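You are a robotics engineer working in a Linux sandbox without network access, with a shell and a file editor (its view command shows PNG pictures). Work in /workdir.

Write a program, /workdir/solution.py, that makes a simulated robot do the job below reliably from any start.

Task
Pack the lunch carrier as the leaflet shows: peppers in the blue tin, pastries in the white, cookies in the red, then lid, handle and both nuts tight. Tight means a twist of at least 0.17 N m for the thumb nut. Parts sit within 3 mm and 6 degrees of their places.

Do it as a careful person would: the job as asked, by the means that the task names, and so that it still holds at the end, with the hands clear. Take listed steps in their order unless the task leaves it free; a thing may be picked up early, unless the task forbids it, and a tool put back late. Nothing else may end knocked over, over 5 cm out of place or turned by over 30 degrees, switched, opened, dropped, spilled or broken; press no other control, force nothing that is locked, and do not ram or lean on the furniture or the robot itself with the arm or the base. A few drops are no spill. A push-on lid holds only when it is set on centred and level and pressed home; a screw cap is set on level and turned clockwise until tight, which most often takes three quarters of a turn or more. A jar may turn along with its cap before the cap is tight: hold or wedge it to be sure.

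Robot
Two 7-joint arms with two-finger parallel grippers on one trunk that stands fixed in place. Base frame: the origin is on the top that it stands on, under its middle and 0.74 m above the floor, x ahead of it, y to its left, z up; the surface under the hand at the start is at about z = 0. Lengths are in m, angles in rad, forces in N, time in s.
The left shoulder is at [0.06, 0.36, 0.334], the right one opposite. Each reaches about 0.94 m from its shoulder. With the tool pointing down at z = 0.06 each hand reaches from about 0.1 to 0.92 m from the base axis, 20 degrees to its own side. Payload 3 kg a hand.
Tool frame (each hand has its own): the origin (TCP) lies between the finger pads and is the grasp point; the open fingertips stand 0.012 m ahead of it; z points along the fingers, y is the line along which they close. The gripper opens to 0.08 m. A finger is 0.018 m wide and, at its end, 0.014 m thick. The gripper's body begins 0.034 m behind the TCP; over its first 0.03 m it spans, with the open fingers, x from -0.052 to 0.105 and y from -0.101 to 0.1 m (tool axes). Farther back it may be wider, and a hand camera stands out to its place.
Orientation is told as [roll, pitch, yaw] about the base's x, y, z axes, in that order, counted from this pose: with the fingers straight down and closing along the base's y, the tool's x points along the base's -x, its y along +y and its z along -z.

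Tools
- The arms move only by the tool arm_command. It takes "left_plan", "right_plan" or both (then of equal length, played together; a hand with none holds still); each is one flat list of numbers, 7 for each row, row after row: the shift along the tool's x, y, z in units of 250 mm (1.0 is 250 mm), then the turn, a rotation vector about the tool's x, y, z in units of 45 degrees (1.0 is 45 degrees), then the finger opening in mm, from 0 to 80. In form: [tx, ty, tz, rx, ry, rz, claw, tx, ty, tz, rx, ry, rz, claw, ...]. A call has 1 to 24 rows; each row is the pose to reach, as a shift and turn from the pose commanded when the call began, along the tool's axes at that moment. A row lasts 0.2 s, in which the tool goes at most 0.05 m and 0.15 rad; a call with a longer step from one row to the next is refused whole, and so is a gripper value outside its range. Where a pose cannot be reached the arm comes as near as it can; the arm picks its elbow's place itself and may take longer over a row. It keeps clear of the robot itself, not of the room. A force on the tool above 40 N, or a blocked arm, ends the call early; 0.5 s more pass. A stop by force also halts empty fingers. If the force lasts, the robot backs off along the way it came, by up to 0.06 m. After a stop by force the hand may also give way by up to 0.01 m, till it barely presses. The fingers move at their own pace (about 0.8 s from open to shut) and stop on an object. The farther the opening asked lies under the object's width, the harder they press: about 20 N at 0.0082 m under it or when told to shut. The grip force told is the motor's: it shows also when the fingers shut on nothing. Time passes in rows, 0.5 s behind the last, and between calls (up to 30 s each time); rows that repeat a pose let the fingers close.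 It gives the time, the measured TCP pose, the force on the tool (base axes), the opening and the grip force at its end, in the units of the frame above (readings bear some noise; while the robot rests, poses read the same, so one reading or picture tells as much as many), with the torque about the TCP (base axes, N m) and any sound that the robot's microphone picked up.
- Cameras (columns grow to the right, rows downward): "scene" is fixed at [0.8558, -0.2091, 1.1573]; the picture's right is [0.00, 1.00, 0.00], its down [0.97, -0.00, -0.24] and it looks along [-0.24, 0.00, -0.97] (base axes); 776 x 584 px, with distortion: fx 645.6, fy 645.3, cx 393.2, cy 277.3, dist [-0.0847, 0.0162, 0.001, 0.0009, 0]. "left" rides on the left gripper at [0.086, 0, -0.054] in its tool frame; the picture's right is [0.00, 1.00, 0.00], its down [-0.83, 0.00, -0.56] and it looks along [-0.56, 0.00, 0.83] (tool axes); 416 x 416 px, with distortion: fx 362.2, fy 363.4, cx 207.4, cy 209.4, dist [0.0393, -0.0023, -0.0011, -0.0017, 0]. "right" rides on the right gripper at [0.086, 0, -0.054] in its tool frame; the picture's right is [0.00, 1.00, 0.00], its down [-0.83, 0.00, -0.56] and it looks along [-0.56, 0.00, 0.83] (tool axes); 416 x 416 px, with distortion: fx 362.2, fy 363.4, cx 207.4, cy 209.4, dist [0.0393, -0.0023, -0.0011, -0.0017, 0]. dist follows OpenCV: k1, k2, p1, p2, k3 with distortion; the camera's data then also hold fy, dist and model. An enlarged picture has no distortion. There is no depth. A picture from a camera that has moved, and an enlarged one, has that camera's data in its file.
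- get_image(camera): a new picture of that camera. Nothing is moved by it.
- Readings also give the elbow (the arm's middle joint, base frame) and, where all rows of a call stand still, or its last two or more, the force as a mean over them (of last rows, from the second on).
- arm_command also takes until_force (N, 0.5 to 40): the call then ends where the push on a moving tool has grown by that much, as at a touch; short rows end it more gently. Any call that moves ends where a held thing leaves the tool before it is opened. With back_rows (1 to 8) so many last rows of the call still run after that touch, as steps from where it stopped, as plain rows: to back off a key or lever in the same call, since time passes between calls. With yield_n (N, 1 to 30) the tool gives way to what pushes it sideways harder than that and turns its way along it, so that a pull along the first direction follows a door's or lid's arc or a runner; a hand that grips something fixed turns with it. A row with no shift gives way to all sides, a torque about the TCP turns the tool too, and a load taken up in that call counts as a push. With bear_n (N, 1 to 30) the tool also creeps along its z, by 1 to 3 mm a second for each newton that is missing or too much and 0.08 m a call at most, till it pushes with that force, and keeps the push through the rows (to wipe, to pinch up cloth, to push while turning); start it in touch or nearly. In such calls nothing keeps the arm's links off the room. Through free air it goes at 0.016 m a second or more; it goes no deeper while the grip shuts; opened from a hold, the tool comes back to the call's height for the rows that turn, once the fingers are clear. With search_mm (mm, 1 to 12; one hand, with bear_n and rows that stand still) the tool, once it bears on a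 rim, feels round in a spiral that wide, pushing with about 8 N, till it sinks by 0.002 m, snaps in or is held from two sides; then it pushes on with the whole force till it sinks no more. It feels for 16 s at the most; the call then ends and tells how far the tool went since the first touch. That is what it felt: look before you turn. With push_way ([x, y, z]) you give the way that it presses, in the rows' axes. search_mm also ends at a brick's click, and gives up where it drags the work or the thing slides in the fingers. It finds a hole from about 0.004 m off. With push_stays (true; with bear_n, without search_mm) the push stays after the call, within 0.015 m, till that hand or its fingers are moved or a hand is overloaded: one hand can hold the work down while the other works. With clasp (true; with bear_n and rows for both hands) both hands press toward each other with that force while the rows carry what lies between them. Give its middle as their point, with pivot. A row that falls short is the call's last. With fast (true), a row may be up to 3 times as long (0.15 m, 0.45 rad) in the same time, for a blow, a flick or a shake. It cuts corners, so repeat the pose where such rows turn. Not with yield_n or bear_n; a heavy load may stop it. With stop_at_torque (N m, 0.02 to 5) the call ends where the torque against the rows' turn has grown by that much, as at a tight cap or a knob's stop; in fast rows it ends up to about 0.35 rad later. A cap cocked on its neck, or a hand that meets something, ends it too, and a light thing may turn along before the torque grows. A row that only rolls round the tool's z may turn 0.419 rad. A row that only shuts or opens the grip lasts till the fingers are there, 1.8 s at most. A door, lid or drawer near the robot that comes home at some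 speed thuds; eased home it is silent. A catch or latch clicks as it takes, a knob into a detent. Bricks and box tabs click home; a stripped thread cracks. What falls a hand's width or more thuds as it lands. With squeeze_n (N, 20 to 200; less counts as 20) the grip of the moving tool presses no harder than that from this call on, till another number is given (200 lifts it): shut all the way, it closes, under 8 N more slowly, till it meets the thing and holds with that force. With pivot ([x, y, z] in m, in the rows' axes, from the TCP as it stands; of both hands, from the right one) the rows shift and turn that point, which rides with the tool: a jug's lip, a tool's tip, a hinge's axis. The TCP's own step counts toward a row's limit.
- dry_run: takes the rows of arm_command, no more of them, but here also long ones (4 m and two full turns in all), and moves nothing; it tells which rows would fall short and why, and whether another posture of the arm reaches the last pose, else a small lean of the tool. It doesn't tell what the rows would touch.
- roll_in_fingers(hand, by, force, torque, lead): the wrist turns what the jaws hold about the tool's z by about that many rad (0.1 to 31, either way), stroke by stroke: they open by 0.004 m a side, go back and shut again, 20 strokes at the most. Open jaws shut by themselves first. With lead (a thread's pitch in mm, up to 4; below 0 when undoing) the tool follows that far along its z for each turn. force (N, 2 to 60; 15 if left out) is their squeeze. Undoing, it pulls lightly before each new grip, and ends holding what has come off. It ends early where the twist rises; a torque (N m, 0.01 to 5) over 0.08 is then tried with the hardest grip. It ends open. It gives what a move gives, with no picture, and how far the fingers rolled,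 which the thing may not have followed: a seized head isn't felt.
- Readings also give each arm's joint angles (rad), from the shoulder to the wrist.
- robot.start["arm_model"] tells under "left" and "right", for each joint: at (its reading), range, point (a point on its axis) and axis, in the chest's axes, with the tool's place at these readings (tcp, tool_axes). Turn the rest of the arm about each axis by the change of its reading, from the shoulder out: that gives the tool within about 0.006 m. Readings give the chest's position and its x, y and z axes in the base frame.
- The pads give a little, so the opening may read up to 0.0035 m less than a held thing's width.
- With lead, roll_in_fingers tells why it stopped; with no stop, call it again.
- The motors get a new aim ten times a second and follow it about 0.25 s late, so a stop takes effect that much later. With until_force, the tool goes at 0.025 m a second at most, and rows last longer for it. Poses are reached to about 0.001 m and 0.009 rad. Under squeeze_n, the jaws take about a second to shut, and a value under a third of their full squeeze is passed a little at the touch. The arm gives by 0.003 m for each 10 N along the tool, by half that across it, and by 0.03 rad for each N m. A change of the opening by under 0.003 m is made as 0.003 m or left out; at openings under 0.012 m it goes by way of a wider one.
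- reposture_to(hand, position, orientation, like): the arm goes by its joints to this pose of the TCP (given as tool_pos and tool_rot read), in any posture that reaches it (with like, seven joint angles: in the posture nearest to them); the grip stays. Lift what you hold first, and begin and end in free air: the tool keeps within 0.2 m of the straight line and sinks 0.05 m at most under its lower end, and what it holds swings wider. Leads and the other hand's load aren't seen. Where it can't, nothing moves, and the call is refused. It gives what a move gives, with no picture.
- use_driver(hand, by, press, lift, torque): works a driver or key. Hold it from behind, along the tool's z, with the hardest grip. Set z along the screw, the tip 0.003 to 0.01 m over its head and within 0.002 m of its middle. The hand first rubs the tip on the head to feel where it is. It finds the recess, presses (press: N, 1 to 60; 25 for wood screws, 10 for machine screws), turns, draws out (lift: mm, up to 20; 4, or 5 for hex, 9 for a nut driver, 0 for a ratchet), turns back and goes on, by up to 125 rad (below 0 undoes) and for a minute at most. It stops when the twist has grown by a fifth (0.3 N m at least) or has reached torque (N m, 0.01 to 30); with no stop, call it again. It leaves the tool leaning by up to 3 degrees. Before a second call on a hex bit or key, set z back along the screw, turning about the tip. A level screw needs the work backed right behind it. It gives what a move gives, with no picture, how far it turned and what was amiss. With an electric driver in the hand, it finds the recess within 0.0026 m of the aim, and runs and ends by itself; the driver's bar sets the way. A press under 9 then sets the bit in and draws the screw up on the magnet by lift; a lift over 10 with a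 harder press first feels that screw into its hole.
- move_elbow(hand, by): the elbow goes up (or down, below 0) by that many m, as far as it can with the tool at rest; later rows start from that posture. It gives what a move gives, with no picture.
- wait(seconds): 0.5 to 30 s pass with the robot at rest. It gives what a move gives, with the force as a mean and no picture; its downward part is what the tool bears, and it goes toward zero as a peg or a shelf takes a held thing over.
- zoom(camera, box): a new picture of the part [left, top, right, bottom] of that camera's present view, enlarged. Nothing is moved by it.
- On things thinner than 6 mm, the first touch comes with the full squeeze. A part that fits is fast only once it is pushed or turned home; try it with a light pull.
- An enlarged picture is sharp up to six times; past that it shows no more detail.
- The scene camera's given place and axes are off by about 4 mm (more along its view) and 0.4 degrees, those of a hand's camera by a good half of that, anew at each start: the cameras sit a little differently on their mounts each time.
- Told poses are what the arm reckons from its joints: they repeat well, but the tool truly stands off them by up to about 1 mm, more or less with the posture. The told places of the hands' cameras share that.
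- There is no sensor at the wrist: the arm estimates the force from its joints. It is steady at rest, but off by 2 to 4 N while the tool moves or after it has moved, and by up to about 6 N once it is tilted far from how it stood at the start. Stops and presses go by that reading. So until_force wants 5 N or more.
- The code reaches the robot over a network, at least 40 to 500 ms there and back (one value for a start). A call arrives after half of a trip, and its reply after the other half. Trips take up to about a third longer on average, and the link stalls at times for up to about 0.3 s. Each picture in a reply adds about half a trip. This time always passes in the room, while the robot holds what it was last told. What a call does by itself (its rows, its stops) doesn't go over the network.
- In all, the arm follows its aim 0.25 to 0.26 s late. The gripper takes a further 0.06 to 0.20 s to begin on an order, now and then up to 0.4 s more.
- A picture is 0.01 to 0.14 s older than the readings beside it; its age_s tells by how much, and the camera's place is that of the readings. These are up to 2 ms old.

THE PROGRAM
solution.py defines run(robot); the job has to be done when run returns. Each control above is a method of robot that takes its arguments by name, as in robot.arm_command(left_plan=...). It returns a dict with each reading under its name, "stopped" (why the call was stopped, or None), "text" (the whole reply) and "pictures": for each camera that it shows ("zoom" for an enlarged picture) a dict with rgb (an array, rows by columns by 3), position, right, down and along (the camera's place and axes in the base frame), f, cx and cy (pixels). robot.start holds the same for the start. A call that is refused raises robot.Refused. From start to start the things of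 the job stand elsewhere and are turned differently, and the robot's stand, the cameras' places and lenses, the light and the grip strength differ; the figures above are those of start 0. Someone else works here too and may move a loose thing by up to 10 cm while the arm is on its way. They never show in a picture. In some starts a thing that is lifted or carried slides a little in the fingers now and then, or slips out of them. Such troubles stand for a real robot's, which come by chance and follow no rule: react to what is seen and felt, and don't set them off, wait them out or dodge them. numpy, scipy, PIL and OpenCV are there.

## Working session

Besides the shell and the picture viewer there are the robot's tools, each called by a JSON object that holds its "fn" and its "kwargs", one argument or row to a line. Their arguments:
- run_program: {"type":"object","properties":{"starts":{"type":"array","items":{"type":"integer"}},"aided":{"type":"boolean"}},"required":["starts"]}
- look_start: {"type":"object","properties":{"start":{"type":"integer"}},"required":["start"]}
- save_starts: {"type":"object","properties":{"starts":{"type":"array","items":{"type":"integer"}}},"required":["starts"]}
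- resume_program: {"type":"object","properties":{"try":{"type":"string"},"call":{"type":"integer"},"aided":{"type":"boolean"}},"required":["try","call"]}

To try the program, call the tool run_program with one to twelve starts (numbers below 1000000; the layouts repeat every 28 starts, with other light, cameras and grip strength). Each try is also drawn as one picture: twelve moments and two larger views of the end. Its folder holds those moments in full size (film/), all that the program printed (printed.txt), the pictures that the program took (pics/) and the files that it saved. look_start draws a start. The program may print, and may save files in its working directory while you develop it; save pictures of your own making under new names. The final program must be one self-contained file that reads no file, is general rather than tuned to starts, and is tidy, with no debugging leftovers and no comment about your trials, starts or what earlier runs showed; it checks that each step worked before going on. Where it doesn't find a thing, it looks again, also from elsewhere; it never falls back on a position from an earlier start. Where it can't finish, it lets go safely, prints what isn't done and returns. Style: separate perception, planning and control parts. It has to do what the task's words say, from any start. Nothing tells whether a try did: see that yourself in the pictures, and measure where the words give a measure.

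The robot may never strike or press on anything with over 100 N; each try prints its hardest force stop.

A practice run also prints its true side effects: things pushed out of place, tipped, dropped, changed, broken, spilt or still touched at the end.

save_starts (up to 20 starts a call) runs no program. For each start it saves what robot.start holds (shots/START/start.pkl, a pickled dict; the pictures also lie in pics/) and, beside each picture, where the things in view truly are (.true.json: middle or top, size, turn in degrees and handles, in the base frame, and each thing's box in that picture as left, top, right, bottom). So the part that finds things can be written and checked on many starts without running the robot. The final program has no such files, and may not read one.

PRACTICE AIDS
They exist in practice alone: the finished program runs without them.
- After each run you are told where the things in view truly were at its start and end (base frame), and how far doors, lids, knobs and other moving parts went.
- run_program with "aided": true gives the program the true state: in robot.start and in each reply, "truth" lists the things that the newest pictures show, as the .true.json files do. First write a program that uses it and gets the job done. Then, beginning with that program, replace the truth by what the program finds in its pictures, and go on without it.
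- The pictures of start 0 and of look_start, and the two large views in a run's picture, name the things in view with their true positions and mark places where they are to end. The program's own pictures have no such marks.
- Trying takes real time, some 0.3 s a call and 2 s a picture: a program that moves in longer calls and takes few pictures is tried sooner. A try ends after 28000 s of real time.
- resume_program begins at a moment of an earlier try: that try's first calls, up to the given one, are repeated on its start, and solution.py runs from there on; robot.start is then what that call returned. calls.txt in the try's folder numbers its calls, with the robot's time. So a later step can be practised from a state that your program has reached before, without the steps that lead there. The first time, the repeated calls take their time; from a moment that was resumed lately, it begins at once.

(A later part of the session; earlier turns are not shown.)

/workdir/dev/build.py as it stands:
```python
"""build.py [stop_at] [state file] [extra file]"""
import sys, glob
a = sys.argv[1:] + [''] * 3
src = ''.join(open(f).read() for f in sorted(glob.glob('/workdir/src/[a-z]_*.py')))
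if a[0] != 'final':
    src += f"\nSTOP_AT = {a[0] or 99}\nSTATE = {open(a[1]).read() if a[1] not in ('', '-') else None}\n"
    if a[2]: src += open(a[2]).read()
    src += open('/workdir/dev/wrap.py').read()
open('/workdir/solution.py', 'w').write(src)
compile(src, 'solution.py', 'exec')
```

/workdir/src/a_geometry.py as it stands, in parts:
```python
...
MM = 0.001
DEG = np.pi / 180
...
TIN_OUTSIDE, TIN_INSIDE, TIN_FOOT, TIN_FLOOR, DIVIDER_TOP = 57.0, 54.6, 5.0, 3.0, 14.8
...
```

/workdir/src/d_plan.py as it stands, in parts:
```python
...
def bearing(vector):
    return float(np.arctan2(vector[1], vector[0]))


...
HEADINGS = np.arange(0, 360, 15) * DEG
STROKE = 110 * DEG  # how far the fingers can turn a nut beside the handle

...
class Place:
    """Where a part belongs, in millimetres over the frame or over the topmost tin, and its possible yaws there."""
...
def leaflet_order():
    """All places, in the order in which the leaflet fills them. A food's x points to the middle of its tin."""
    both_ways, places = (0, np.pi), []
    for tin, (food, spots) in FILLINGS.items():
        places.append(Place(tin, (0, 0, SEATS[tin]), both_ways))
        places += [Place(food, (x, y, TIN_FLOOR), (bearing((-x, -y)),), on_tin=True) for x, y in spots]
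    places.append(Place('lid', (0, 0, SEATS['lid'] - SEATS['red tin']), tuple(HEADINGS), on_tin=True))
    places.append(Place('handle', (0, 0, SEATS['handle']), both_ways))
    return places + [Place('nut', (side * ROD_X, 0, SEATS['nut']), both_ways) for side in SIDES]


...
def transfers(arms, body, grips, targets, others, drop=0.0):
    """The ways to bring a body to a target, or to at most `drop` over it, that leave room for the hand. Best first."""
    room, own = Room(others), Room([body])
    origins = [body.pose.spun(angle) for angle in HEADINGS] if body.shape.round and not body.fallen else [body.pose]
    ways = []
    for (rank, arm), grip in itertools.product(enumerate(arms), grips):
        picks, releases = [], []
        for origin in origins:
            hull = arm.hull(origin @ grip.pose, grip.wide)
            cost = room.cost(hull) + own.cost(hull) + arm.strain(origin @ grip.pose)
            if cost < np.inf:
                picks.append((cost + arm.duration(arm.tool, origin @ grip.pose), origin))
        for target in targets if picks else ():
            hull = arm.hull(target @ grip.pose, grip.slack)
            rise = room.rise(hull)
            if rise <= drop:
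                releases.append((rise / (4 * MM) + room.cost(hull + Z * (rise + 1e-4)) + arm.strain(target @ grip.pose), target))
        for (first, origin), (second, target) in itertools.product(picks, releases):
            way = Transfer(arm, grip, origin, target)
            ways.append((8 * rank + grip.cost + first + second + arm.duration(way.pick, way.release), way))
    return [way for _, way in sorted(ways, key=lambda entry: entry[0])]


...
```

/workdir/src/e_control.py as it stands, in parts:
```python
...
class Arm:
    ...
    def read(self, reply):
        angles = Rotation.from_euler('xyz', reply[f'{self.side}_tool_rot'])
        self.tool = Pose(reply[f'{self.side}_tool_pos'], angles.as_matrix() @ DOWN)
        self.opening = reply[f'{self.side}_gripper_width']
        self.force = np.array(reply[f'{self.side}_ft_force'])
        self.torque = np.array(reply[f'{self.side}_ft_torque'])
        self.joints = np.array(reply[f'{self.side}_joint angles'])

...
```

```bash
cd /workdir; python3 - <<'EOF'
p='src/d_plan.py'; s=open(p).read()
s=s.replace('''        places += [Place(food, (x, y, TIN_FLOOR), (bearing((-x, -y)),), on_tin=True) for x, y in spots]
''','''        places += [Place(food, (x, y, TIN_FLOOR), bearing((-x, -y)) + FOOD_YAWS, on_tin=True) for x, y in spots]
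''')
s=s.replace("STROKE = 110","FOOD_YAWS = np.array([0, -10, 10, -20, 20, -30, 30]) * DEG\nSTROKE = 110")
s=s.replace("tuple(HEADINGS), on_tin","HEADINGS, on_tin")
s=s.replace('''        for target in targets if picks else ():''','''        for number, target in enumerate(targets if picks else ()):''')
s=s.replace("releases.append((rise / (4 * MM) + room","releases.append((rise / (4 * MM) + (number if drop else 0) * 0.4 + room")
open(p,'w').write(s)
EOF
python3 dev/mock.py 10 | tail -1; grep "choose ->" /tmp/mock/log.txt | cut -c15-; python3 dev/build.py 8
```

```text
cpu 10.543306787
choose -> right pick [ 672.61 -286.2    58.99] h45 lean 0 release [523.29 -81.67  55.5 ] h90 lean 0 gripcost 0.0 cpu 0.3
choose -> left pick [660.51  45.18  41.  ] h-90 lean 13 release [449.33 -63.73  40.5 ] h-45 lean 13 gripcost 0.0 cpu 0.5
choose -> left pick [650.89 154.53  41.  ] h-75 lean 13 release [485.64 -99.88  40.5 ] h135 lean 13 gripcost 0.0 cpu 0.5
choose -> left pick [532.14 312.82  41.  ] h-90 lean 13 release [449.41 -99.96  40.5 ] h-135 lean 13 gripcost 2 cpu 0.5
choose -> left pick [637.01 319.5   41.  ] h-90 lean 13 release [485.56 -63.64  40.5 ] h-135 lean 13 gripcost 0.0 cpu 0.4
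choose -> right pick [ 639.94 -467.39   47.  ] h147 lean 0 release [523.29 -81.67  94.5 ] h90 lean 0 gripcost 0.0 cpu 0.3
choose -> left pick [552.81  75.43  29.  ] h-90 lean 6 release [467.44 -61.3   79.5 ] h-90 lean 6 gripcost 0.0 cpu 0.5
choose -> right pick [545.06 192.95  29.  ] h-165 lean 6 release [ 467.53 -102.3    79.5 ] h90 lean 6 gripcost 0.0 cpu 0.5
choose -> right pick [ 388.79 -350.68   38.99] h-14 lean 0 release [523.29 -81.67 125.5 ] h90 lean 0 gripcost 0.0 cpu 0.3
choose -> left pick [477.97  72.51  24.5 ] h-60 lean 6 release [449.19 -63.59 114.  ] h-45 lean 6 gripcost 0.0 cpu 0.5
choose -> left pick [469.17 157.96  24.5 ] h-15 lean 6 release [ 485.79 -100.02  114.  ] h-45 lean 6 gripcost 2 cpu 0.5
choose -> left pick [462.05 223.92  24.5 ] h30 lean 6 release [ 449.27 -100.1   114.  ] h45 lean 6 gripcost 0.0 cpu 0.5
choose -> left pick [500.11 380.9   16.5 ] h90 lean 6 release [485.7 -63.5 114. ] h45 lean 6 gripcost 2 cpu 0.5
choose -> right pick [ 410.17 -463.93   35.  ] h30 lean 0 release [467.49 -81.8  152.  ] h90 lean 0 gripcost 0.0 cpu 0.4
choose -> left pick [380.94 134.39  44.2 ] h-72 lean 12 release [467.49 -81.8  187.2 ] h-90 lean 12 gripcost 1.5 cpu 0.3
```

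{"fn": "run_program", "kwargs": {
  "starts": [10,20,26,25]
}}

```text
start 10: the program ran to its end; ended at 246 s after 167 calls; force stops 0; side effects: hw lunch white is still touched; picture: runs/014_start10/film.png
truly, at the start (base frame, m): carrier frame middle [0.47, -0.08, 0.082], turned 90.0 degrees; blue food tin middle [0.636, -0.246, 0.036], turned 45.0 degrees; white food tin middle [0.611, -0.514, 0.03], turned -33.0 degrees; red food tin middle [0.403, -0.296, 0.026], turned -14.0 degrees; stuffed pepper middle [0.662, 0.053, 0.029], turned -100.0 degrees; stuffed pepper middle [0.651, 0.162, 0.029], turned -125.0 degrees; stuffed pepper middle [0.639, 0.327, 0.029], turned -42.0 degrees; stuffed pepper middle [0.535, 0.308, 0.029], turned 1.0 degrees; coiled pastry middle [0.555, 0.085, 0.019], turned 90.0 degrees; coiled pastry middle [0.554, 0.196, 0.019], turned 159.0 degrees; syrup cookie middle [0.478, 0.08, 0.019], turned 90.0 degrees; syrup cookie middle [0.478, 0.158, 0.019], turned 90.0 degrees; syrup cookie middle [0.46, 0.222, 0.019], turned -154.0 degrees; syrup cookie middle [0.503, 0.387, 0.011], turned -82.0 degrees; carrier lid middle [0.411, -0.463, 0.021], turned 113.0 degrees; carrier handle middle [0.385, 0.136, 0.03], turned 108.0 degrees
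truly, at the end (base frame, m): carrier frame middle [0.47, -0.08, 0.082], turned 90.0 degrees; blue food tin middle [0.47, -0.08, 0.032], turned 90.0 degrees; white food tin middle [0.472, -0.075, 0.178], turned -85.0 degrees; red food tin middle [0.403, -0.296, 0.026], turned -14.0 degrees; stuffed pepper middle [0.447, -0.057, 0.031], turned -72.0 degrees; stuffed pepper middle [0.492, -0.104, 0.031], turned 100.0 degrees; stuffed pepper middle [0.493, -0.059, 0.031], turned -55.0 degrees; stuffed pepper middle [0.448, -0.103, 0.031], turned 17.0 degrees; coiled pastry middle [0.555, 0.085, 0.019], turned 90.0 degrees; coiled pastry middle [0.554, 0.196, 0.019], turned 159.0 degrees; syrup cookie middle [0.478, 0.08, 0.019], turned 90.0 degrees; syrup cookie middle [0.478, 0.158, 0.019], turned 90.0 degrees; syrup cookie middle [0.46, 0.222, 0.019], turned -154.0 degrees; syrup cookie middle [0.503, 0.387, 0.011], turned -82.0 degrees; carrier lid middle [0.411, -0.463, 0.021], turned 113.0 degrees; carrier handle middle [0.385, 0.136, 0.03], turned 108.0 degrees
[49 95] packed blue tin
[68 119] packed pepper
[87 147] packed pepper
[104 172] packed pepper
[122 195] packed pepper
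[167 246] MISHAP in lower the white tin does not go on
    _pack(self, place)
    ~~~~~^^^^^^^^^^^^^
  File "solution.py", line 1564, in pack
    step(place)
    ~~~~^^^^^^^
  File "solution.py", line 1626, in outer
    try: out = inner(self, *a, **k)
               ~~~~~^^^^^^^^^^^^^^^
  File "solution.py", line 1538, in stack
    self.lower(arm, place, entry)
    ~~~~~~~~~~^^^^^^^^^^^^^^^^^^^
  File "solution.py", line 1626, in outer
    try: out = inner(self, *a, **k)
               ~~~~~^^^^^^^^^^^^^^^
  File "solution.py", line 1529, in lower
    raise Mishap(f'the {place.kind} does not go on')
<run_path>.Mishap: the white tin does not go on

[167 246] end

start 20: the program ran to its end; ended at 106 s after 69 calls; force stops 0; side effects: hw lunch blue is still touched; picture: runs/014_start20/film.png
truly, at the start (base frame, m): carrier frame middle [0.464, -0.197, 0.082], turned 88.0 degrees; blue food tin middle [0.619, -0.339, 0.036], turned -104.0 degrees; white food tin middle [0.576, -0.588, 0.03], turned 93.0 degrees; red food tin middle [0.384, -0.392, 0.026], turned 33.0 degrees; stuffed pepper middle [0.637, -0.069, 0.029], turned 119.0 degrees; stuffed pepper middle [0.633, 0.048, 0.029], turned 87.0 degrees; stuffed pepper middle [0.564, 0.218, 0.029], turned 67.0 degrees; stuffed pepper middle [0.645, 0.237, 0.029], turned -72.0 degrees; coiled pastry middle [0.554, -0.021, 0.019], turned 87.0 degrees; coiled pastry middle [0.639, 0.143, 0.019], turned 73.0 degrees; syrup cookie middle [0.474, -0.006, 0.019], turned -161.0 degrees; syrup cookie middle [0.481, 0.056, 0.019], turned 87.0 degrees; syrup cookie middle [0.524, 0.137, 0.019], turned 84.0 degrees; syrup cookie middle [0.489, 0.212, 0.019], turned 87.0 degrees; carrier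 lid middle [0.389, -0.605, 0.021], turned -44.0 degrees; carrier handle middle [0.411, 0.062, 0.03], turned 87.0 degrees
truly, at the end (base frame, m): carrier frame middle [0.463, -0.196, 0.082], turned 87.0 degrees; blue food tin middle [0.464, -0.194, 0.17], turned -93.0 degrees; white food tin middle [0.576, -0.588, 0.03], turned 93.0 degrees; red food tin middle [0.384, -0.392, 0.026], turned 33.0 degrees; stuffed pepper middle [0.637, -0.069, 0.029], turned 119.0 degrees; stuffed pepper middle [0.633, 0.048, 0.029], turned 87.0 degrees; stuffed pepper middle [0.564, 0.218, 0.029], turned 67.0 degrees; stuffed pepper middle [0.645, 0.237, 0.029], turned -72.0 degrees; coiled pastry middle [0.554, -0.021, 0.019], turned 87.0 degrees; coiled pastry middle [0.639, 0.143, 0.019], turned 73.0 degrees; syrup cookie middle [0.474, -0.006, 0.019], turned -161.0 degrees; syrup cookie middle [0.481, 0.056, 0.019], turned 87.0 degrees; syrup cookie middle [0.524, 0.137, 0.019], turned 84.0 degrees; syrup cookie middle [0.489, 0.212, 0.019], turned 87.0 degrees; carrier lid middle [0.389, -0.605, 0.021], turned -44.0 degrees; carrier handle middle [0.411, 0.062, 0.03], turned 87.0 degrees
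[69 106] MISHAP in lower the blue tin does not go on

    _pack(self, place)
    ~~~~~^^^^^^^^^^^^^
  File "solution.py", line 1564, in pack
    step(place)
    ~~~~^^^^^^^
  File "solution.py", line 1626, in outer
    try: out = inner(self, *a, **k)
               ~~~~~^^^^^^^^^^^^^^^
  File "solution.py", line 1538, in stack
    self.lower(arm, place, entry)
    ~~~~~~~~~~^^^^^^^^^^^^^^^^^^^
  File "solution.py", line 1626, in outer
    try: out = inner(self, *a, **k)
               ~~~~~^^^^^^^^^^^^^^^
  File "solution.py", line 1529, in lower
    raise Mishap(f'the {place.kind} does not go on')
<run_path>.Mishap: the blue tin does not go on

[69 106] end

start 26: the program ran to its end; ended at 219 s after 159 calls; force stops 0; side effects: hw lunch white is still touched; picture: runs/014_start26/film.png
truly, at the start (base frame, m): carrier frame middle [0.46, -0.168, 0.082], turned 91.0 degrees; blue food tin middle [0.636, -0.333, 0.036], turned -124.0 degrees; white food tin middle [0.639, -0.544, 0.03], turned 142.0 degrees; red food tin middle [0.438, -0.39, 0.026], turned 92.0 degrees; stuffed pepper middle [0.648, -0.042, 0.029], turned -59.0 degrees; stuffed pepper middle [0.63, 0.058, 0.029], turned 90.0 degrees; stuffed pepper middle [0.591, 0.189, 0.029], turned -33.0 degrees; stuffed pepper middle [0.599, 0.257, 0.029], turned 25.0 degrees; coiled pastry middle [0.555, -0.015, 0.019], turned 90.0 degrees; coiled pastry middle [0.555, 0.075, 0.019], turned 90.0 degrees; syrup cookie middle [0.478, -0.02, 0.019], turned 90.0 degrees; syrup cookie middle [0.478, 0.058, 0.019], turned 90.0 degrees; syrup cookie middle [0.478, 0.136, 0.019], turned 90.0 degrees; syrup cookie middle [0.444, 0.289, 0.011], turned 97.0 degrees; carrier lid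 middle [0.431, -0.605, 0.021], turned 45.0 degrees; carrier handle middle [0.408, 0.06, 0.03], turned 90.0 degrees
truly, at the end (base frame, m): carrier frame middle [0.46, -0.168, 0.082], turned 91.0 degrees; blue food tin middle [0.46, -0.168, 0.032], turned -89.0 degrees; white food tin middle [0.461, -0.166, 0.15], turned 83.0 degrees; red food tin middle [0.438, -0.39, 0.026], turned 92.0 degrees; stuffed pepper middle [0.436, -0.145, 0.031], turned 18.0 degrees; stuffed pepper middle [0.483, -0.191, 0.031], turned -44.0 degrees; stuffed pepper middle [0.438, -0.191, 0.031], turned -17.0 degrees; stuffed pepper middle [0.484, -0.145, 0.031], turned -17.0 degrees; coiled pastry middle [0.555, -0.015, 0.019], turned 90.0 degrees; coiled pastry middle [0.555, 0.075, 0.019], turned 90.0 degrees; syrup cookie middle [0.478, -0.02, 0.019], turned 90.0 degrees; syrup cookie middle [0.478, 0.058, 0.019], turned 90.0 degrees; syrup cookie middle [0.478, 0.136, 0.019], turned 90.0 degrees; syrup cookie middle [0.444, 0.289, 0.011], turned 97.0 degrees; carrier lid middle [0.431, -0.605, 0.021], turned 45.0 degrees; carrier handle middle [0.408, 0.06, 0.03], turned 90.0 degrees
[50 93] packed blue tin
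[69 114] packed pepper
[88 139] packed pepper
[107 163] packed pepper
[125 185] packed pepper
[159 218] MISHAP in gauge the carrier is not where it was seen
e 1626, in outer
    try: out = inner(self, *a, **k)
               ~~~~~^^^^^^^^^^^^^^^
  File "solution.py", line 1524, in lower
    self.gauge(arm, self.watch(watcher, arm.carried.centre - Z * 10 * MM, radius, 1), base, 5 * MM)
    ~~~~~~~~~~^^^^^^^^^^^^^^^^^^^^^^^^^^^^^^^^^^^^^^^^^^^^^^^^^^^^^^^^^^^^^^^^^^^^^^^^^^^^^^^^^^^^^
  File "solution.py", line 1626, in outer
    try: out = inner(self, *a, **k)
               ~~~~~^^^^^^^^^^^^^^^
  File "solution.py", line 1435, in gauge
    raise Mishap('the carrier is not where it was seen')
<run_path>.Mishap: the carrier is not where it was seen

[159 218] end

start 25: the program ran to its end; ended at 206 s after 115 calls; force stops 0; side effects: none; picture: runs/014_start25/film.png
truly, at the start (base frame, m): carrier frame middle [0.53, -0.174, 0.082], turned -22.0 degrees; blue food tin middle [0.595, -0.382, 0.036], turned 90.0 degrees; white food tin middle [0.658, -0.598, 0.03], turned -73.0 degrees; red food tin middle [0.361, -0.362, 0.025], turned -85.0 degrees; stuffed pepper middle [0.644, -0.004, 0.029], turned 51.0 degrees; stuffed pepper middle [0.63, 0.058, 0.029], turned 90.0 degrees; stuffed pepper middle [0.479, 0.178, 0.029], turned 172.0 degrees; stuffed pepper middle [0.606, 0.195, 0.029], turned -167.0 degrees; coiled pastry middle [0.547, -0.039, 0.019], turned 69.0 degrees; coiled pastry middle [0.562, 0.095, 0.019], turned 149.0 degrees; syrup cookie middle [0.478, -0.02, 0.019], turned 90.0 degrees; syrup cookie middle [0.478, 0.058, 0.019], turned 90.0 degrees; syrup cookie middle [0.429, 0.279, 0.015], turned -6.0 degrees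; syrup cookie middle [0.642, 0.284, 0.015], turned 108.0 degrees; carrier lid middle [0.386, -0.623, 0.021], turned 92.0 degrees; carrier handle middle [0.408, 0.06, 0.03], turned 90.0 degrees
truly, at the end (base frame, m): carrier frame middle [0.53, -0.174, 0.082], turned -22.0 degrees; blue food tin middle [0.53, -0.174, 0.032], turned 158.0 degrees; white food tin middle [0.658, -0.598, 0.03], turned -73.0 degrees; red food tin middle [0.361, -0.362, 0.025], turned -85.0 degrees; stuffed pepper middle [0.5, -0.188, 0.031], turned 14.0 degrees; stuffed pepper middle [0.56, -0.163, 0.031], turned 24.0 degrees; stuffed pepper middle [0.479, 0.178, 0.029], turned 172.0 degrees; stuffed pepper middle [0.542, -0.203, 0.031], turned 126.0 degrees; coiled pastry middle [0.547, -0.039, 0.019], turned 69.0 degrees; coiled pastry middle [0.562, 0.095, 0.019], turned 149.0 degrees; syrup cookie middle [0.478, -0.02, 0.019], turned 90.0 degrees; syrup cookie middle [0.478, 0.058, 0.019], turned 90.0 degrees; syrup cookie middle [0.429, 0.279, 0.015], turned -6.0 degrees; syrup cookie middle [0.642, 0.284, 0.015], turned 108.0 degrees; carrier lid middle [0.386, -0.623, 0.021], turned 92.0 degrees; carrier handle middle [0.408, 0.06, 0.03], turned 90.0 degrees
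[59 132] packed blue tin
[78 158] packed pepper
[96 180] packed pepper
[115 205] packed pepper
[115 205] MISHAP in fetch no pepper is to be seen
ack(self, place)
    ~~~~~^^^^^^^^^^^^^
  File "solution.py", line 1564, in pack
    step(place)
    ~~~~^^^^^^^
  File "solution.py", line 1626, in outer
    try: out = inner(self, *a, **k)
               ~~~~~^^^^^^^^^^^^^^^
  File "solution.py", line 1498, in fill
    arm, tin = self.fetch(place), self.table.top
               ~~~~~~~~~~^^^^^^^
  File "solution.py", line 1626, in outer
    try: out = inner(self, *a, **k)
               ~~~~~^^^^^^^^^^^^^^^
  File "solution.py", line 1461, in fetch
    raise Mishap(f'no {place.kind} is to be seen')
<run_path>.Mishap: no pepper is to be seen

[115 205] end
```

```bash
cd /workdir; ls runs/014_start20 | head -60; cut -c1-330 runs/014_start20/log.txt
```

```text
calls.txt
film
film.png
fit001_calibrate.jpg
fit002_calibrate.jpg
fit004_pick.jpg
fit005_check_load.jpg
fit006_gauge.jpg
fit007_gauge.jpg
fit008_gauge.jpg
fit009_gauge.jpg
fit010_gauge.jpg
fit011_gauge.jpg
fit012_gauge.jpg
log.txt
pics
printed.txt
solution.py
state01.txt
[   0    0.0] survey
[   1    2.5]     arm {'left_plan': 9, 'right_plan': 9} l [398.4 150.4 461.4] F[ 0.1 -2.  -0.4] Tz-0.06 w80.0/0.0 r [ 307.7 -420.   485.2] F[ 1.1  1.3 -0.3] Tz-0.12 w80.0/0.1  
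[   4    5.8]     arm {'left_plan': 6, 'right_plan': 6} l [561.  249.3 357.2] F[-0.4 -1.6 -0.1] Tz-0.06 w80.0/0.0 r [ 519.5 -281.2  426.4] F[-2.8 -0.3  1.6] Tz-0.06 w80.0/0.0  
[   7    9.0]     arm {'left_plan': 6, 'right_plan': 6} l [560.3  29.3 356.4] F[1.6 0.4 2.9] Tz-0.03 w80.0/0.1 r [ 542.3 -518.4  425. ] F[-0.7 -0.7 -0.6] Tz-0.14 w80.0/0.1  
[  10   19.6]     arm {'right_plan': 5} r [ 479.5 -499.   354.1] F[ 1.8 -0.1  1.9] Tz-0.05 w80.0/0.0  
[  11   21.9]     arm {'left_plan': 8} l [ 414.5 -221.5  226.8] F[ 0.8 -0.5  0.6] Tz0.04 w80.0/0.0  
[  13   25.3]     arm {'left_plan': 12} l [ 408.6 -123.   285.1] F[ 1.2 -3.1 -0.6] Tz0.04 w80.0/0.1  
[  15   28.6]     arm {'left_plan': 12} l [ 501.2 -159.   226.8] F[-0.8 -1.6  0.1] Tz-0.04 w80.0/0.1  
[  16   28.6]  fit001 calibrate | frame p=[ 463.75 -196.47   -0.03] yaw=87.9 tilt=0.1 q=0.61 d=[ 0.41  2.35 -0.03] r=[ 0.07 -0.01  0.07] slips [[0.0, 0.1], [0.1, 0.2], [-0.1, -0.0]] ('mount', array([ 1.29,  2.01, -2.17]), array([ 0.27, -0.06, -0.09]))
[  17   34.0]     arm {'left_plan': 21} l [475.9 501.2 351.5] F[-0.5 -3.3  0.2] Tz0.05 w80.0/0.0  
[  18   37.4]     arm {'right_plan': 10} r [ 434.2 -152.   227.6] F[ 1.1 -0.6  0.3] Tz-0.14 w80.0/0.1  
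[  20   41.0]     arm {'right_plan': 12} r [ 375.5 -232.1  285.9] F[1.1 0.  0.2] Tz-0.16 w80.0/0.1  
[  22   44.4]     arm {'right_plan': 12} r [ 475.3 -250.2  226.3] F[ 0.3 -1.5  1.2] Tz-0.17 w80.0/0.1  
[  23   44.4]  fit002 calibrate | frame p=[ 464.78 -196.73   -0.07] yaw=87.7 tilt=0.1 q=0.68 d=[ 1.02 -0.28 -0.04] r=[ 0.02 -0.01 -0.2 ] slips [[0.1, 0.1], [-0.0, -0.1], [-0.2, -0.3]] ('mount', array([-0.27,  0.43, -4.84]), array([-0.11,  0.12,  0.06]))
[  23   44.4] survey -> 
food mat p=[525.71  95.34  -0.02] yaw=-2.8 tilt=0.0 q=0.77
leaflet p=[299.2   62.35   0.  ] yaw=5.2 tilt=0.0 q=0.64
tin mat p=[ 495.31 -500.33   -0.02] yaw=3.6 tilt=0.0 q=0.46
lid p=[ 389.45 -605.44    8.  ] yaw=0.0 tilt=0.0 q=0.90
pastry p=[554.92 -20.53   8.  ] yaw=0.0 tilt=0.0 q=0.86
cookie p=[488.9  212.44   8.  ] yaw=0.0 tilt=0.0 q=0.85
nut p=[553.67 288.44  -0.  ] yaw=-0.0 tilt=0.0 q=0.85
cookie p=[524.34 137.42   8.  ] yaw=0.0 tilt=0.0 q=0.84
nut p=[400.18 222.98   8.  ] yaw=-0.0 tilt=0.0 q=0.83
pastry p=[639.46 143.71   8.  ] yaw=0.0 tilt=0.0 q=0.83
cookie p=[474.25  -5.39   8.  ] yaw=0.0 tilt=0.0 q=0.82
cookie p=[481.38  56.22   8.  ] yaw=0.0 tilt=0.0 q=0.81
red tin p=[ 384.81 -391.8     8.  ] yaw=33.0 tilt=0.0 q=0.80
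handle p=[411.33  61.71   8.  ] yaw=87.2 tilt=0.0 q=0.72
blue tin p=[ 620.44 -338.03    7.99] yaw=76.3 tilt=0.0 q=0.68
white tin p=[ 577.03 -588.2     8.  ] yaw=93.2 tilt=0.0 q=0.67
pepper p=[564.44 218.34   8.  ] yaw=0.0 tilt=0.0 q=0.54
pepper p=[644.51 237.32   8.  ] yaw=0.0 tilt=0.0 q=0.51
pepper p=[636.93 -68.54   8.  ] yaw=-0.0 tilt=0.0 q=0.48
pepper p=[632.83  48.93   8.  ] yaw=0.0 tilt=0.0 q=0.40
frame p=[ 464.78 -196.73   -0.07] yaw=87.7 tilt=0.1 q=0.68 cpu 22.9
[  23   44.4] ===== 1 blue tin (0, 0, 4.5)
[  23   44.4] stack blue tin
[  23   44.4] fetch blue tin
[  23   44.4] choose blue tin   
[  25   44.4] choose -> right pick [ 566.23 -324.81   58.99] h76 lean 0 release [ 409.01 -194.57   55.41] h88 lean 0 gripcost 0.0 cpu 0.3
[  25   44.4] pick blue tin 
[  26   61.3]     arm {'right_plan': 4} r [ 566.  -324.2  129.8] F[ 0.5 -0.5 -0.9] Tz-0.22 w20.7/0.1  
[  27   61.3]  fit003 pick | blue tin p=[ 620.81 -339.12    8.01] yaw=76.2 tilt=0.0 q=0.74 d=[ 0.37 -1.09  0.01] r=[ 0.   -0.   -0.12] slips  
[  27   61.3]  fit004 pick | blue tin p=[ 620.82 -339.12    8.01] yaw=76.2 tilt=0.0 q=0.75 d=[0.01 0.   0.01] r=[ 0. -0. -0.] slips  
[  28   65.2]     arm {'right_plan': 4, 'until_force': 6.0} r [ 567.2 -325.9   59.5] F[ 3.3 -0.3  2.9] Tz-0.08 w20.7/0.1  
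[  29   66.4]     arm {'right_plan': 1, 'squeeze_n': 200} r [ 567.2 -326.    59.5] F[ 3.7 -0.6  3. ] Tz-0.14 w3.9/23.3  
[  30   67.5]     arm {'right_plan': 2} r [ 566.8 -326.1   83.8] F[ 2.5 -0.1  1.3] Tz-0.12 w3.9/22.5  
[  31   67.5]  fit005 check_load | blue tin p=[ 621.17 -338.68   32.81] yaw=76.3 tilt=0.7 q=0.85 d=[0.49 0.11 0.71] r=[ 0.45  0.21 -0.06] slips  
[  31   67.5] pick -> True cpu 0.2
[  31   67.5] lower right blue tin 
[  32   72.0]     arm {'right_plan': 17, 'left_plan': 17} l [598.   30.5 361.4] F[ 0.1 -2.5  0.3] Tz0.0 w80.0/0.1 r [ 408.4 -196.   230.3] F[ 2.8 -0.4 -1.5] Tz-0.15 w3.9/23.2  
[  33   72.0] gauge right  frame 
[  33   72.0]  fit006 gauge | blue tin p=[ 464.15 -197.77  178.19] yaw=88.9 tilt=0.6 q=0.68 d=[ 0.01  0.34 -1.62] r=[-0.3   0.6   1.34] | frame p=[ 465.07 -195.17   -0.09] yaw=88.1 tilt=0.1 q=0.61 d=[ 0.32  1.5  -0.02] r=[0.05 0.03 0.36] slips  
[  33   72.0] gauge -> load in tool [ -1.04 -55.04  52.88] nominal [  0.  -55.8  51. ] rot [-1.41 -0.19 -1.53] cpu 0.1
[  34   73.4]     arm {'right_plan': 2} r [ 408.8 -192.6  183.6] F[ 1.7  0.3 -0.8] Tz-0.1 w3.9/22.8  
[  35   74.2]     arm {'right_plan': 1} r [ 408.6 -192.7  183.3] F[ 1.9  0.6 -1. ] Tz-0.09 w3.9/22.9  
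[  36   75.1]     arm {'right_plan': 1} r [ 408.6 -192.5  183.8] F[ 3.   1.5 -1.3] Tz-0.12 w3.9/23.0  
[  38   77.9]     arm {'left_plan': 9} l [333.   32.2 362.7] F[ 2.6 -3.2 -0.6] Tz-0.01 w80.0/0.1  
[  39   77.9] gauge right  frame 
[  39   77.9]  fit007 gauge | blue tin p=[ 464.17 -195.41  133.72] yaw=87.2 tilt=0.6 q=0.74 d=[-0.62  0.13  1.46] r=[-0.23 -0.1  -0.7 ] | frame p=[ 464.15 -195.43   -0.24] yaw=87.9 tilt=0.2 q=0.58 d=[-0.8  -0.41 -0.17] r=[ 0.12  0.1  -0.13] slips [[0.3, -0.6], [-0.0, -1.3]] 
[  39   77.9] gauge -> load in tool [ -0.94 -54.53  51.41] nominal [  0.  -55.8  51. ] rot [-1.31  0.04 -0.83] cpu 0.2
[  40   79.3]     arm {'right_plan': 1} r [ 408.8 -194.2  179. ] F[ 4.1  1.  -1. ] Tz-0.19 w3.9/22.7  
[  41   80.2]     arm {'right_plan': 1} r [ 409.3 -193.2  179.4] F[ 3.6  0.3 -0.4] Tz-0.22 w3.9/22.9  
[  42   81.1]     arm {'right_plan': 1} r [ 408.4 -194.1  178.9] F[ 3.9  0.8 -0.2] Tz-0.14 w3.9/22.9  
[  43   82.3]     arm {'right_plan': 1, 'until_force': 6.0} r [ 408.3 -193.6  165.1] F[ 2.7 -2.1  0.5] Tz-0.2 w3.9/23.2  
[  44   82.3] gauge right  frame 
[  44   82.3]  fit008 gauge | blue tin p=[ 464.63 -195.63  112.69] yaw=87.9 tilt=0.6 q=0.79 d=[ 0.64 -0.89 -2.28] r=[ 0.34  0.01 -0.28] | frame p=[ 462.38 -192.63   -0.06] yaw=88.3 tilt=0.1 q=0.63 d=[-1.73  2.81  0.01] r=[-0.01  0.03  0.38] slips  
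[  44   82.3] gauge -> load in tool [ -0.34 -55.14  53.69] nominal [  0.  -55.8  51. ] rot [-1.33 -0.29 -0.55] cpu 0.1
[  45   83.7]     arm {'right_plan': 1} r [ 407.7 -193.3  185.4] F[ 2.2 -2.2 -1. ] Tz-0.2 w3.9/23.1  
[  46   84.5]     arm {'right_plan': 1} r [ 406.  -190.3  184.5] F[ 1.4 -3.2 -1.2] Tz-0.25 w3.9/23.0  
[  47   85.4]     arm {'right_plan': 1} r [ 405.7 -190.4  184. ] F[ 0.9 -2.7 -1.3] Tz-0.18 w3.9/23.1  
[  48   86.2]     arm {'right_plan': 1} r [ 406.6 -191.4  184.3] F[ 0.7 -2.6 -0.9] Tz-0.17 w3.9/23.2  
[  50   89.0]     arm {'left_plan': 9} l [594.3  35.6 364.2] F[ 0.7 -3.2 -0.8] Tz-0.06 w80.0/0.0  
[  51   89.0] gauge right  frame 
[  51   89.0]  fit009 gauge | blue tin p=[ 462.32 -192.29  133.49] yaw=88.7 tilt=0.3 q=0.74 d=[-0.73  0.97  1.49] r=[-0.1  -0.01  0.34] | frame p=[ 462.72 -193.53   -0.17] yaw=87.9 tilt=0.1 q=0.50 d=[ 0.25 -0.91 -0.1 ] r=[ 0.01 -0.07 -0.4 ] slips [[0.0, -0.7], [0.3, -0.2]] 
[  51   89.0] gauge -> load in tool [ -1.21 -54.43  52.19] nominal [  0.  -55.8  51. ] rot [-1.31 -0.2  -0.89] cpu 0.2
[  52   90.4]     arm {'right_plan': 1} r [ 406.7 -191.4  180.2] F[ 0.7 -2.2  0.1] Tz0.04 w3.9/22.8  
[  53   91.3]     arm {'right_plan': 1} r [ 407.3 -192.2  179.5] F[ 0.1 -1.6 -0.2] Tz0.02 w3.9/22.5  
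[  54   92.2]     arm {'right_plan': 1} r [ 407.7 -191.4  180. ] F[-0.3 -2.7 -0.8] Tz-0.01 w3.9/22.7  
[  55   93.6]     arm {'right_plan': 1, 'until_force': 6.0} r [ 407.4 -192.4  172.5] F[ 1.  -4.2 -0.7] Tz-0.16 w3.9/22.6 l changed by as much as was asked; the commanded pose now lies on the row's line, as far along as the tool got 
[  56   93.6] gauge right  frame 
[  56   93.6]  fit010 gauge | blue tin p=[ 462.75 -196.76  121.85] yaw=87.4 tilt=2.0 q=0.72 d=[-0.33 -0.83 -0.14] r=[-1.9   0.32 -0.4 ] | frame p=[ 464.59 -192.42   -0.07] yaw=86.7 tilt=0.1 q=0.52 d=[ 1.87  1.09 -0.  ] r=[ 0.01  0.   -1.26] slips  
[  56   93.6] gauge -> load in tool [  1.17 -53.96  52.3 ] nominal [  0.  -55.8  51. ] rot [-1.54  1.72 -0.53] cpu 0.1
[  57   95.0]     arm {'right_plan': 1} r [ 406.8 -192.2  192.9] F[ 1.9 -2.5 -1.7] Tz-0.28 w3.9/22.9  
[  58   95.9]     arm {'right_plan': 1} r [ 410.1 -188.9  182.1] F[ 1.1 -1.4 -0.6] Tz-0.12 w3.9/23.2  
[  59   96.8]     arm {'right_plan': 1} r [ 408.4 -189.4  183. ] F[ 0.9 -1.4 -1.7] Tz-0.07 w3.9/23.1  
[  60   97.6]     arm {'right_plan': 1} r [ 409.  -188.8  183.4] F[ 0.9 -1.4 -1.6] Tz-0.06 w3.9/23.1  
[  62  100.4]     arm {'left_plan': 9} l [332.5  35.2 363.8] F[-0.2 -1.7  2.2] Tz0.05 w80.0/0.2  
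[  63  100.4] gauge right  frame 
[  63  100.4]  fit011 gauge | blue tin p=[ 464.93 -190.81  133.03] yaw=86.9 tilt=0.6 q=0.73 d=[-0.07  1.    0.59] r=[ 0.35 -0.1   0.12] | frame p=[ 463.84 -193.09   -0.16] yaw=86.9 tilt=0.1 q=0.48 d=[-0.72 -0.75 -0.08] r=[0.06 0.02 0.22] slips [[0.0, -0.3], [0.2, -0.6]] 
[  63  100.4] gauge -> load in tool [ -0.13 -53.9   51.74] nominal [  0.  -55.8  51. ] rot [-1.46  1.37 -0.64] cpu 0.2
[  64  101.7]     arm {'right_plan': 1} r [ 408.6 -190.6  179.7] F[ 0.6 -2.5 -0.5] Tz-0.17 w3.9/23.0  
[  65  102.7]     arm {'right_plan': 1} r [ 409.  -190.7  179. ] F[ 0.3 -1.7 -0.8] Tz-0.15 w3.9/23.2  
[  66  103.6]     arm {'right_plan': 1} r [ 408.7 -190.8  179.4] F[ 0.8 -2.7 -2. ] Tz-0.26 w3.9/23.0  
[  67  104.9]     arm {'right_plan': 1, 'until_force': 6.0} r [ 408.6 -191.7  172.6] F[ 1.  -3.4 -2.6] Tz-0.13 w3.9/23.1 l changed by as much as was asked; the commanded pose now lies on the row's line, as far along as the tool got 
[  68  104.9] gauge right  frame 
[  68  104.9]  fit012 gauge | blue tin p=[ 464.66 -193.35  121.06] yaw=86.9 tilt=1.2 q=0.76 d=[ 0.45 -0.48 -1.52] r=[ 0.97 -0.18 -0.2 ] | frame p=[ 461.38 -191.33   -0.07] yaw=87.7 tilt=0.1 q=0.65 d=[-2.41  1.78  0.  ] r=[-0.02  0.03  0.83] slips  
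[  68  104.9] gauge -> load in tool [ -0.42 -54.43  53.28] nominal [  0.  -55.8  51. ] rot [-1.34  0.39 -0.43] cpu 0.1
[  69  106.3]     arm {'right_plan': 1} r [ 408.7 -191.2  193.1] F[ 1.5 -2.9 -2.9] Tz-0.11 w3.9/22.9  
[  69  106.3] MISHAP in lower the blue tin does not go on
[  69  106.3] Traceback (most recent call last):
  File "solution.py", line 1683, in run
    try: _run(Spy(robot, start))
         ~~~~^^^^^^^^^^^^^^^^^^^
  File "solution.py", line 1571, in run
    packer.pack(place)
    ~~~~~~~~~~~^^^^^^^
  File "solution.py", line 1662, in pack
    _pack(self, place)
    ~~~~~^^^^^^^^^^^^^
  File "solution.py", line 1564, in pack
    step(place)
    ~~~~^^^^^^^
  File "solution.py", line 1626, in outer
    try: out = inner(self, *a, **k)
               ~~~~~^^^^^^^^^^^^^^^
  File "solution.py", line 1538, in stack
    self.lower(arm, place, entry)
    ~~~~~~~~~~^^^^^^^^^^^^^^^^^^^
  File "solution.py", line 1626, in outer
    try: out = inner(self, *a, **k)
               ~~~~~^^^^^^^^^^^^^^^
  File "solution.py", line 1529, in lower
    raise Mishap(f'the {place.kind} does not go on')
<run_path>.Mishap: the blue tin does not go on

[  69  106.3] end
```

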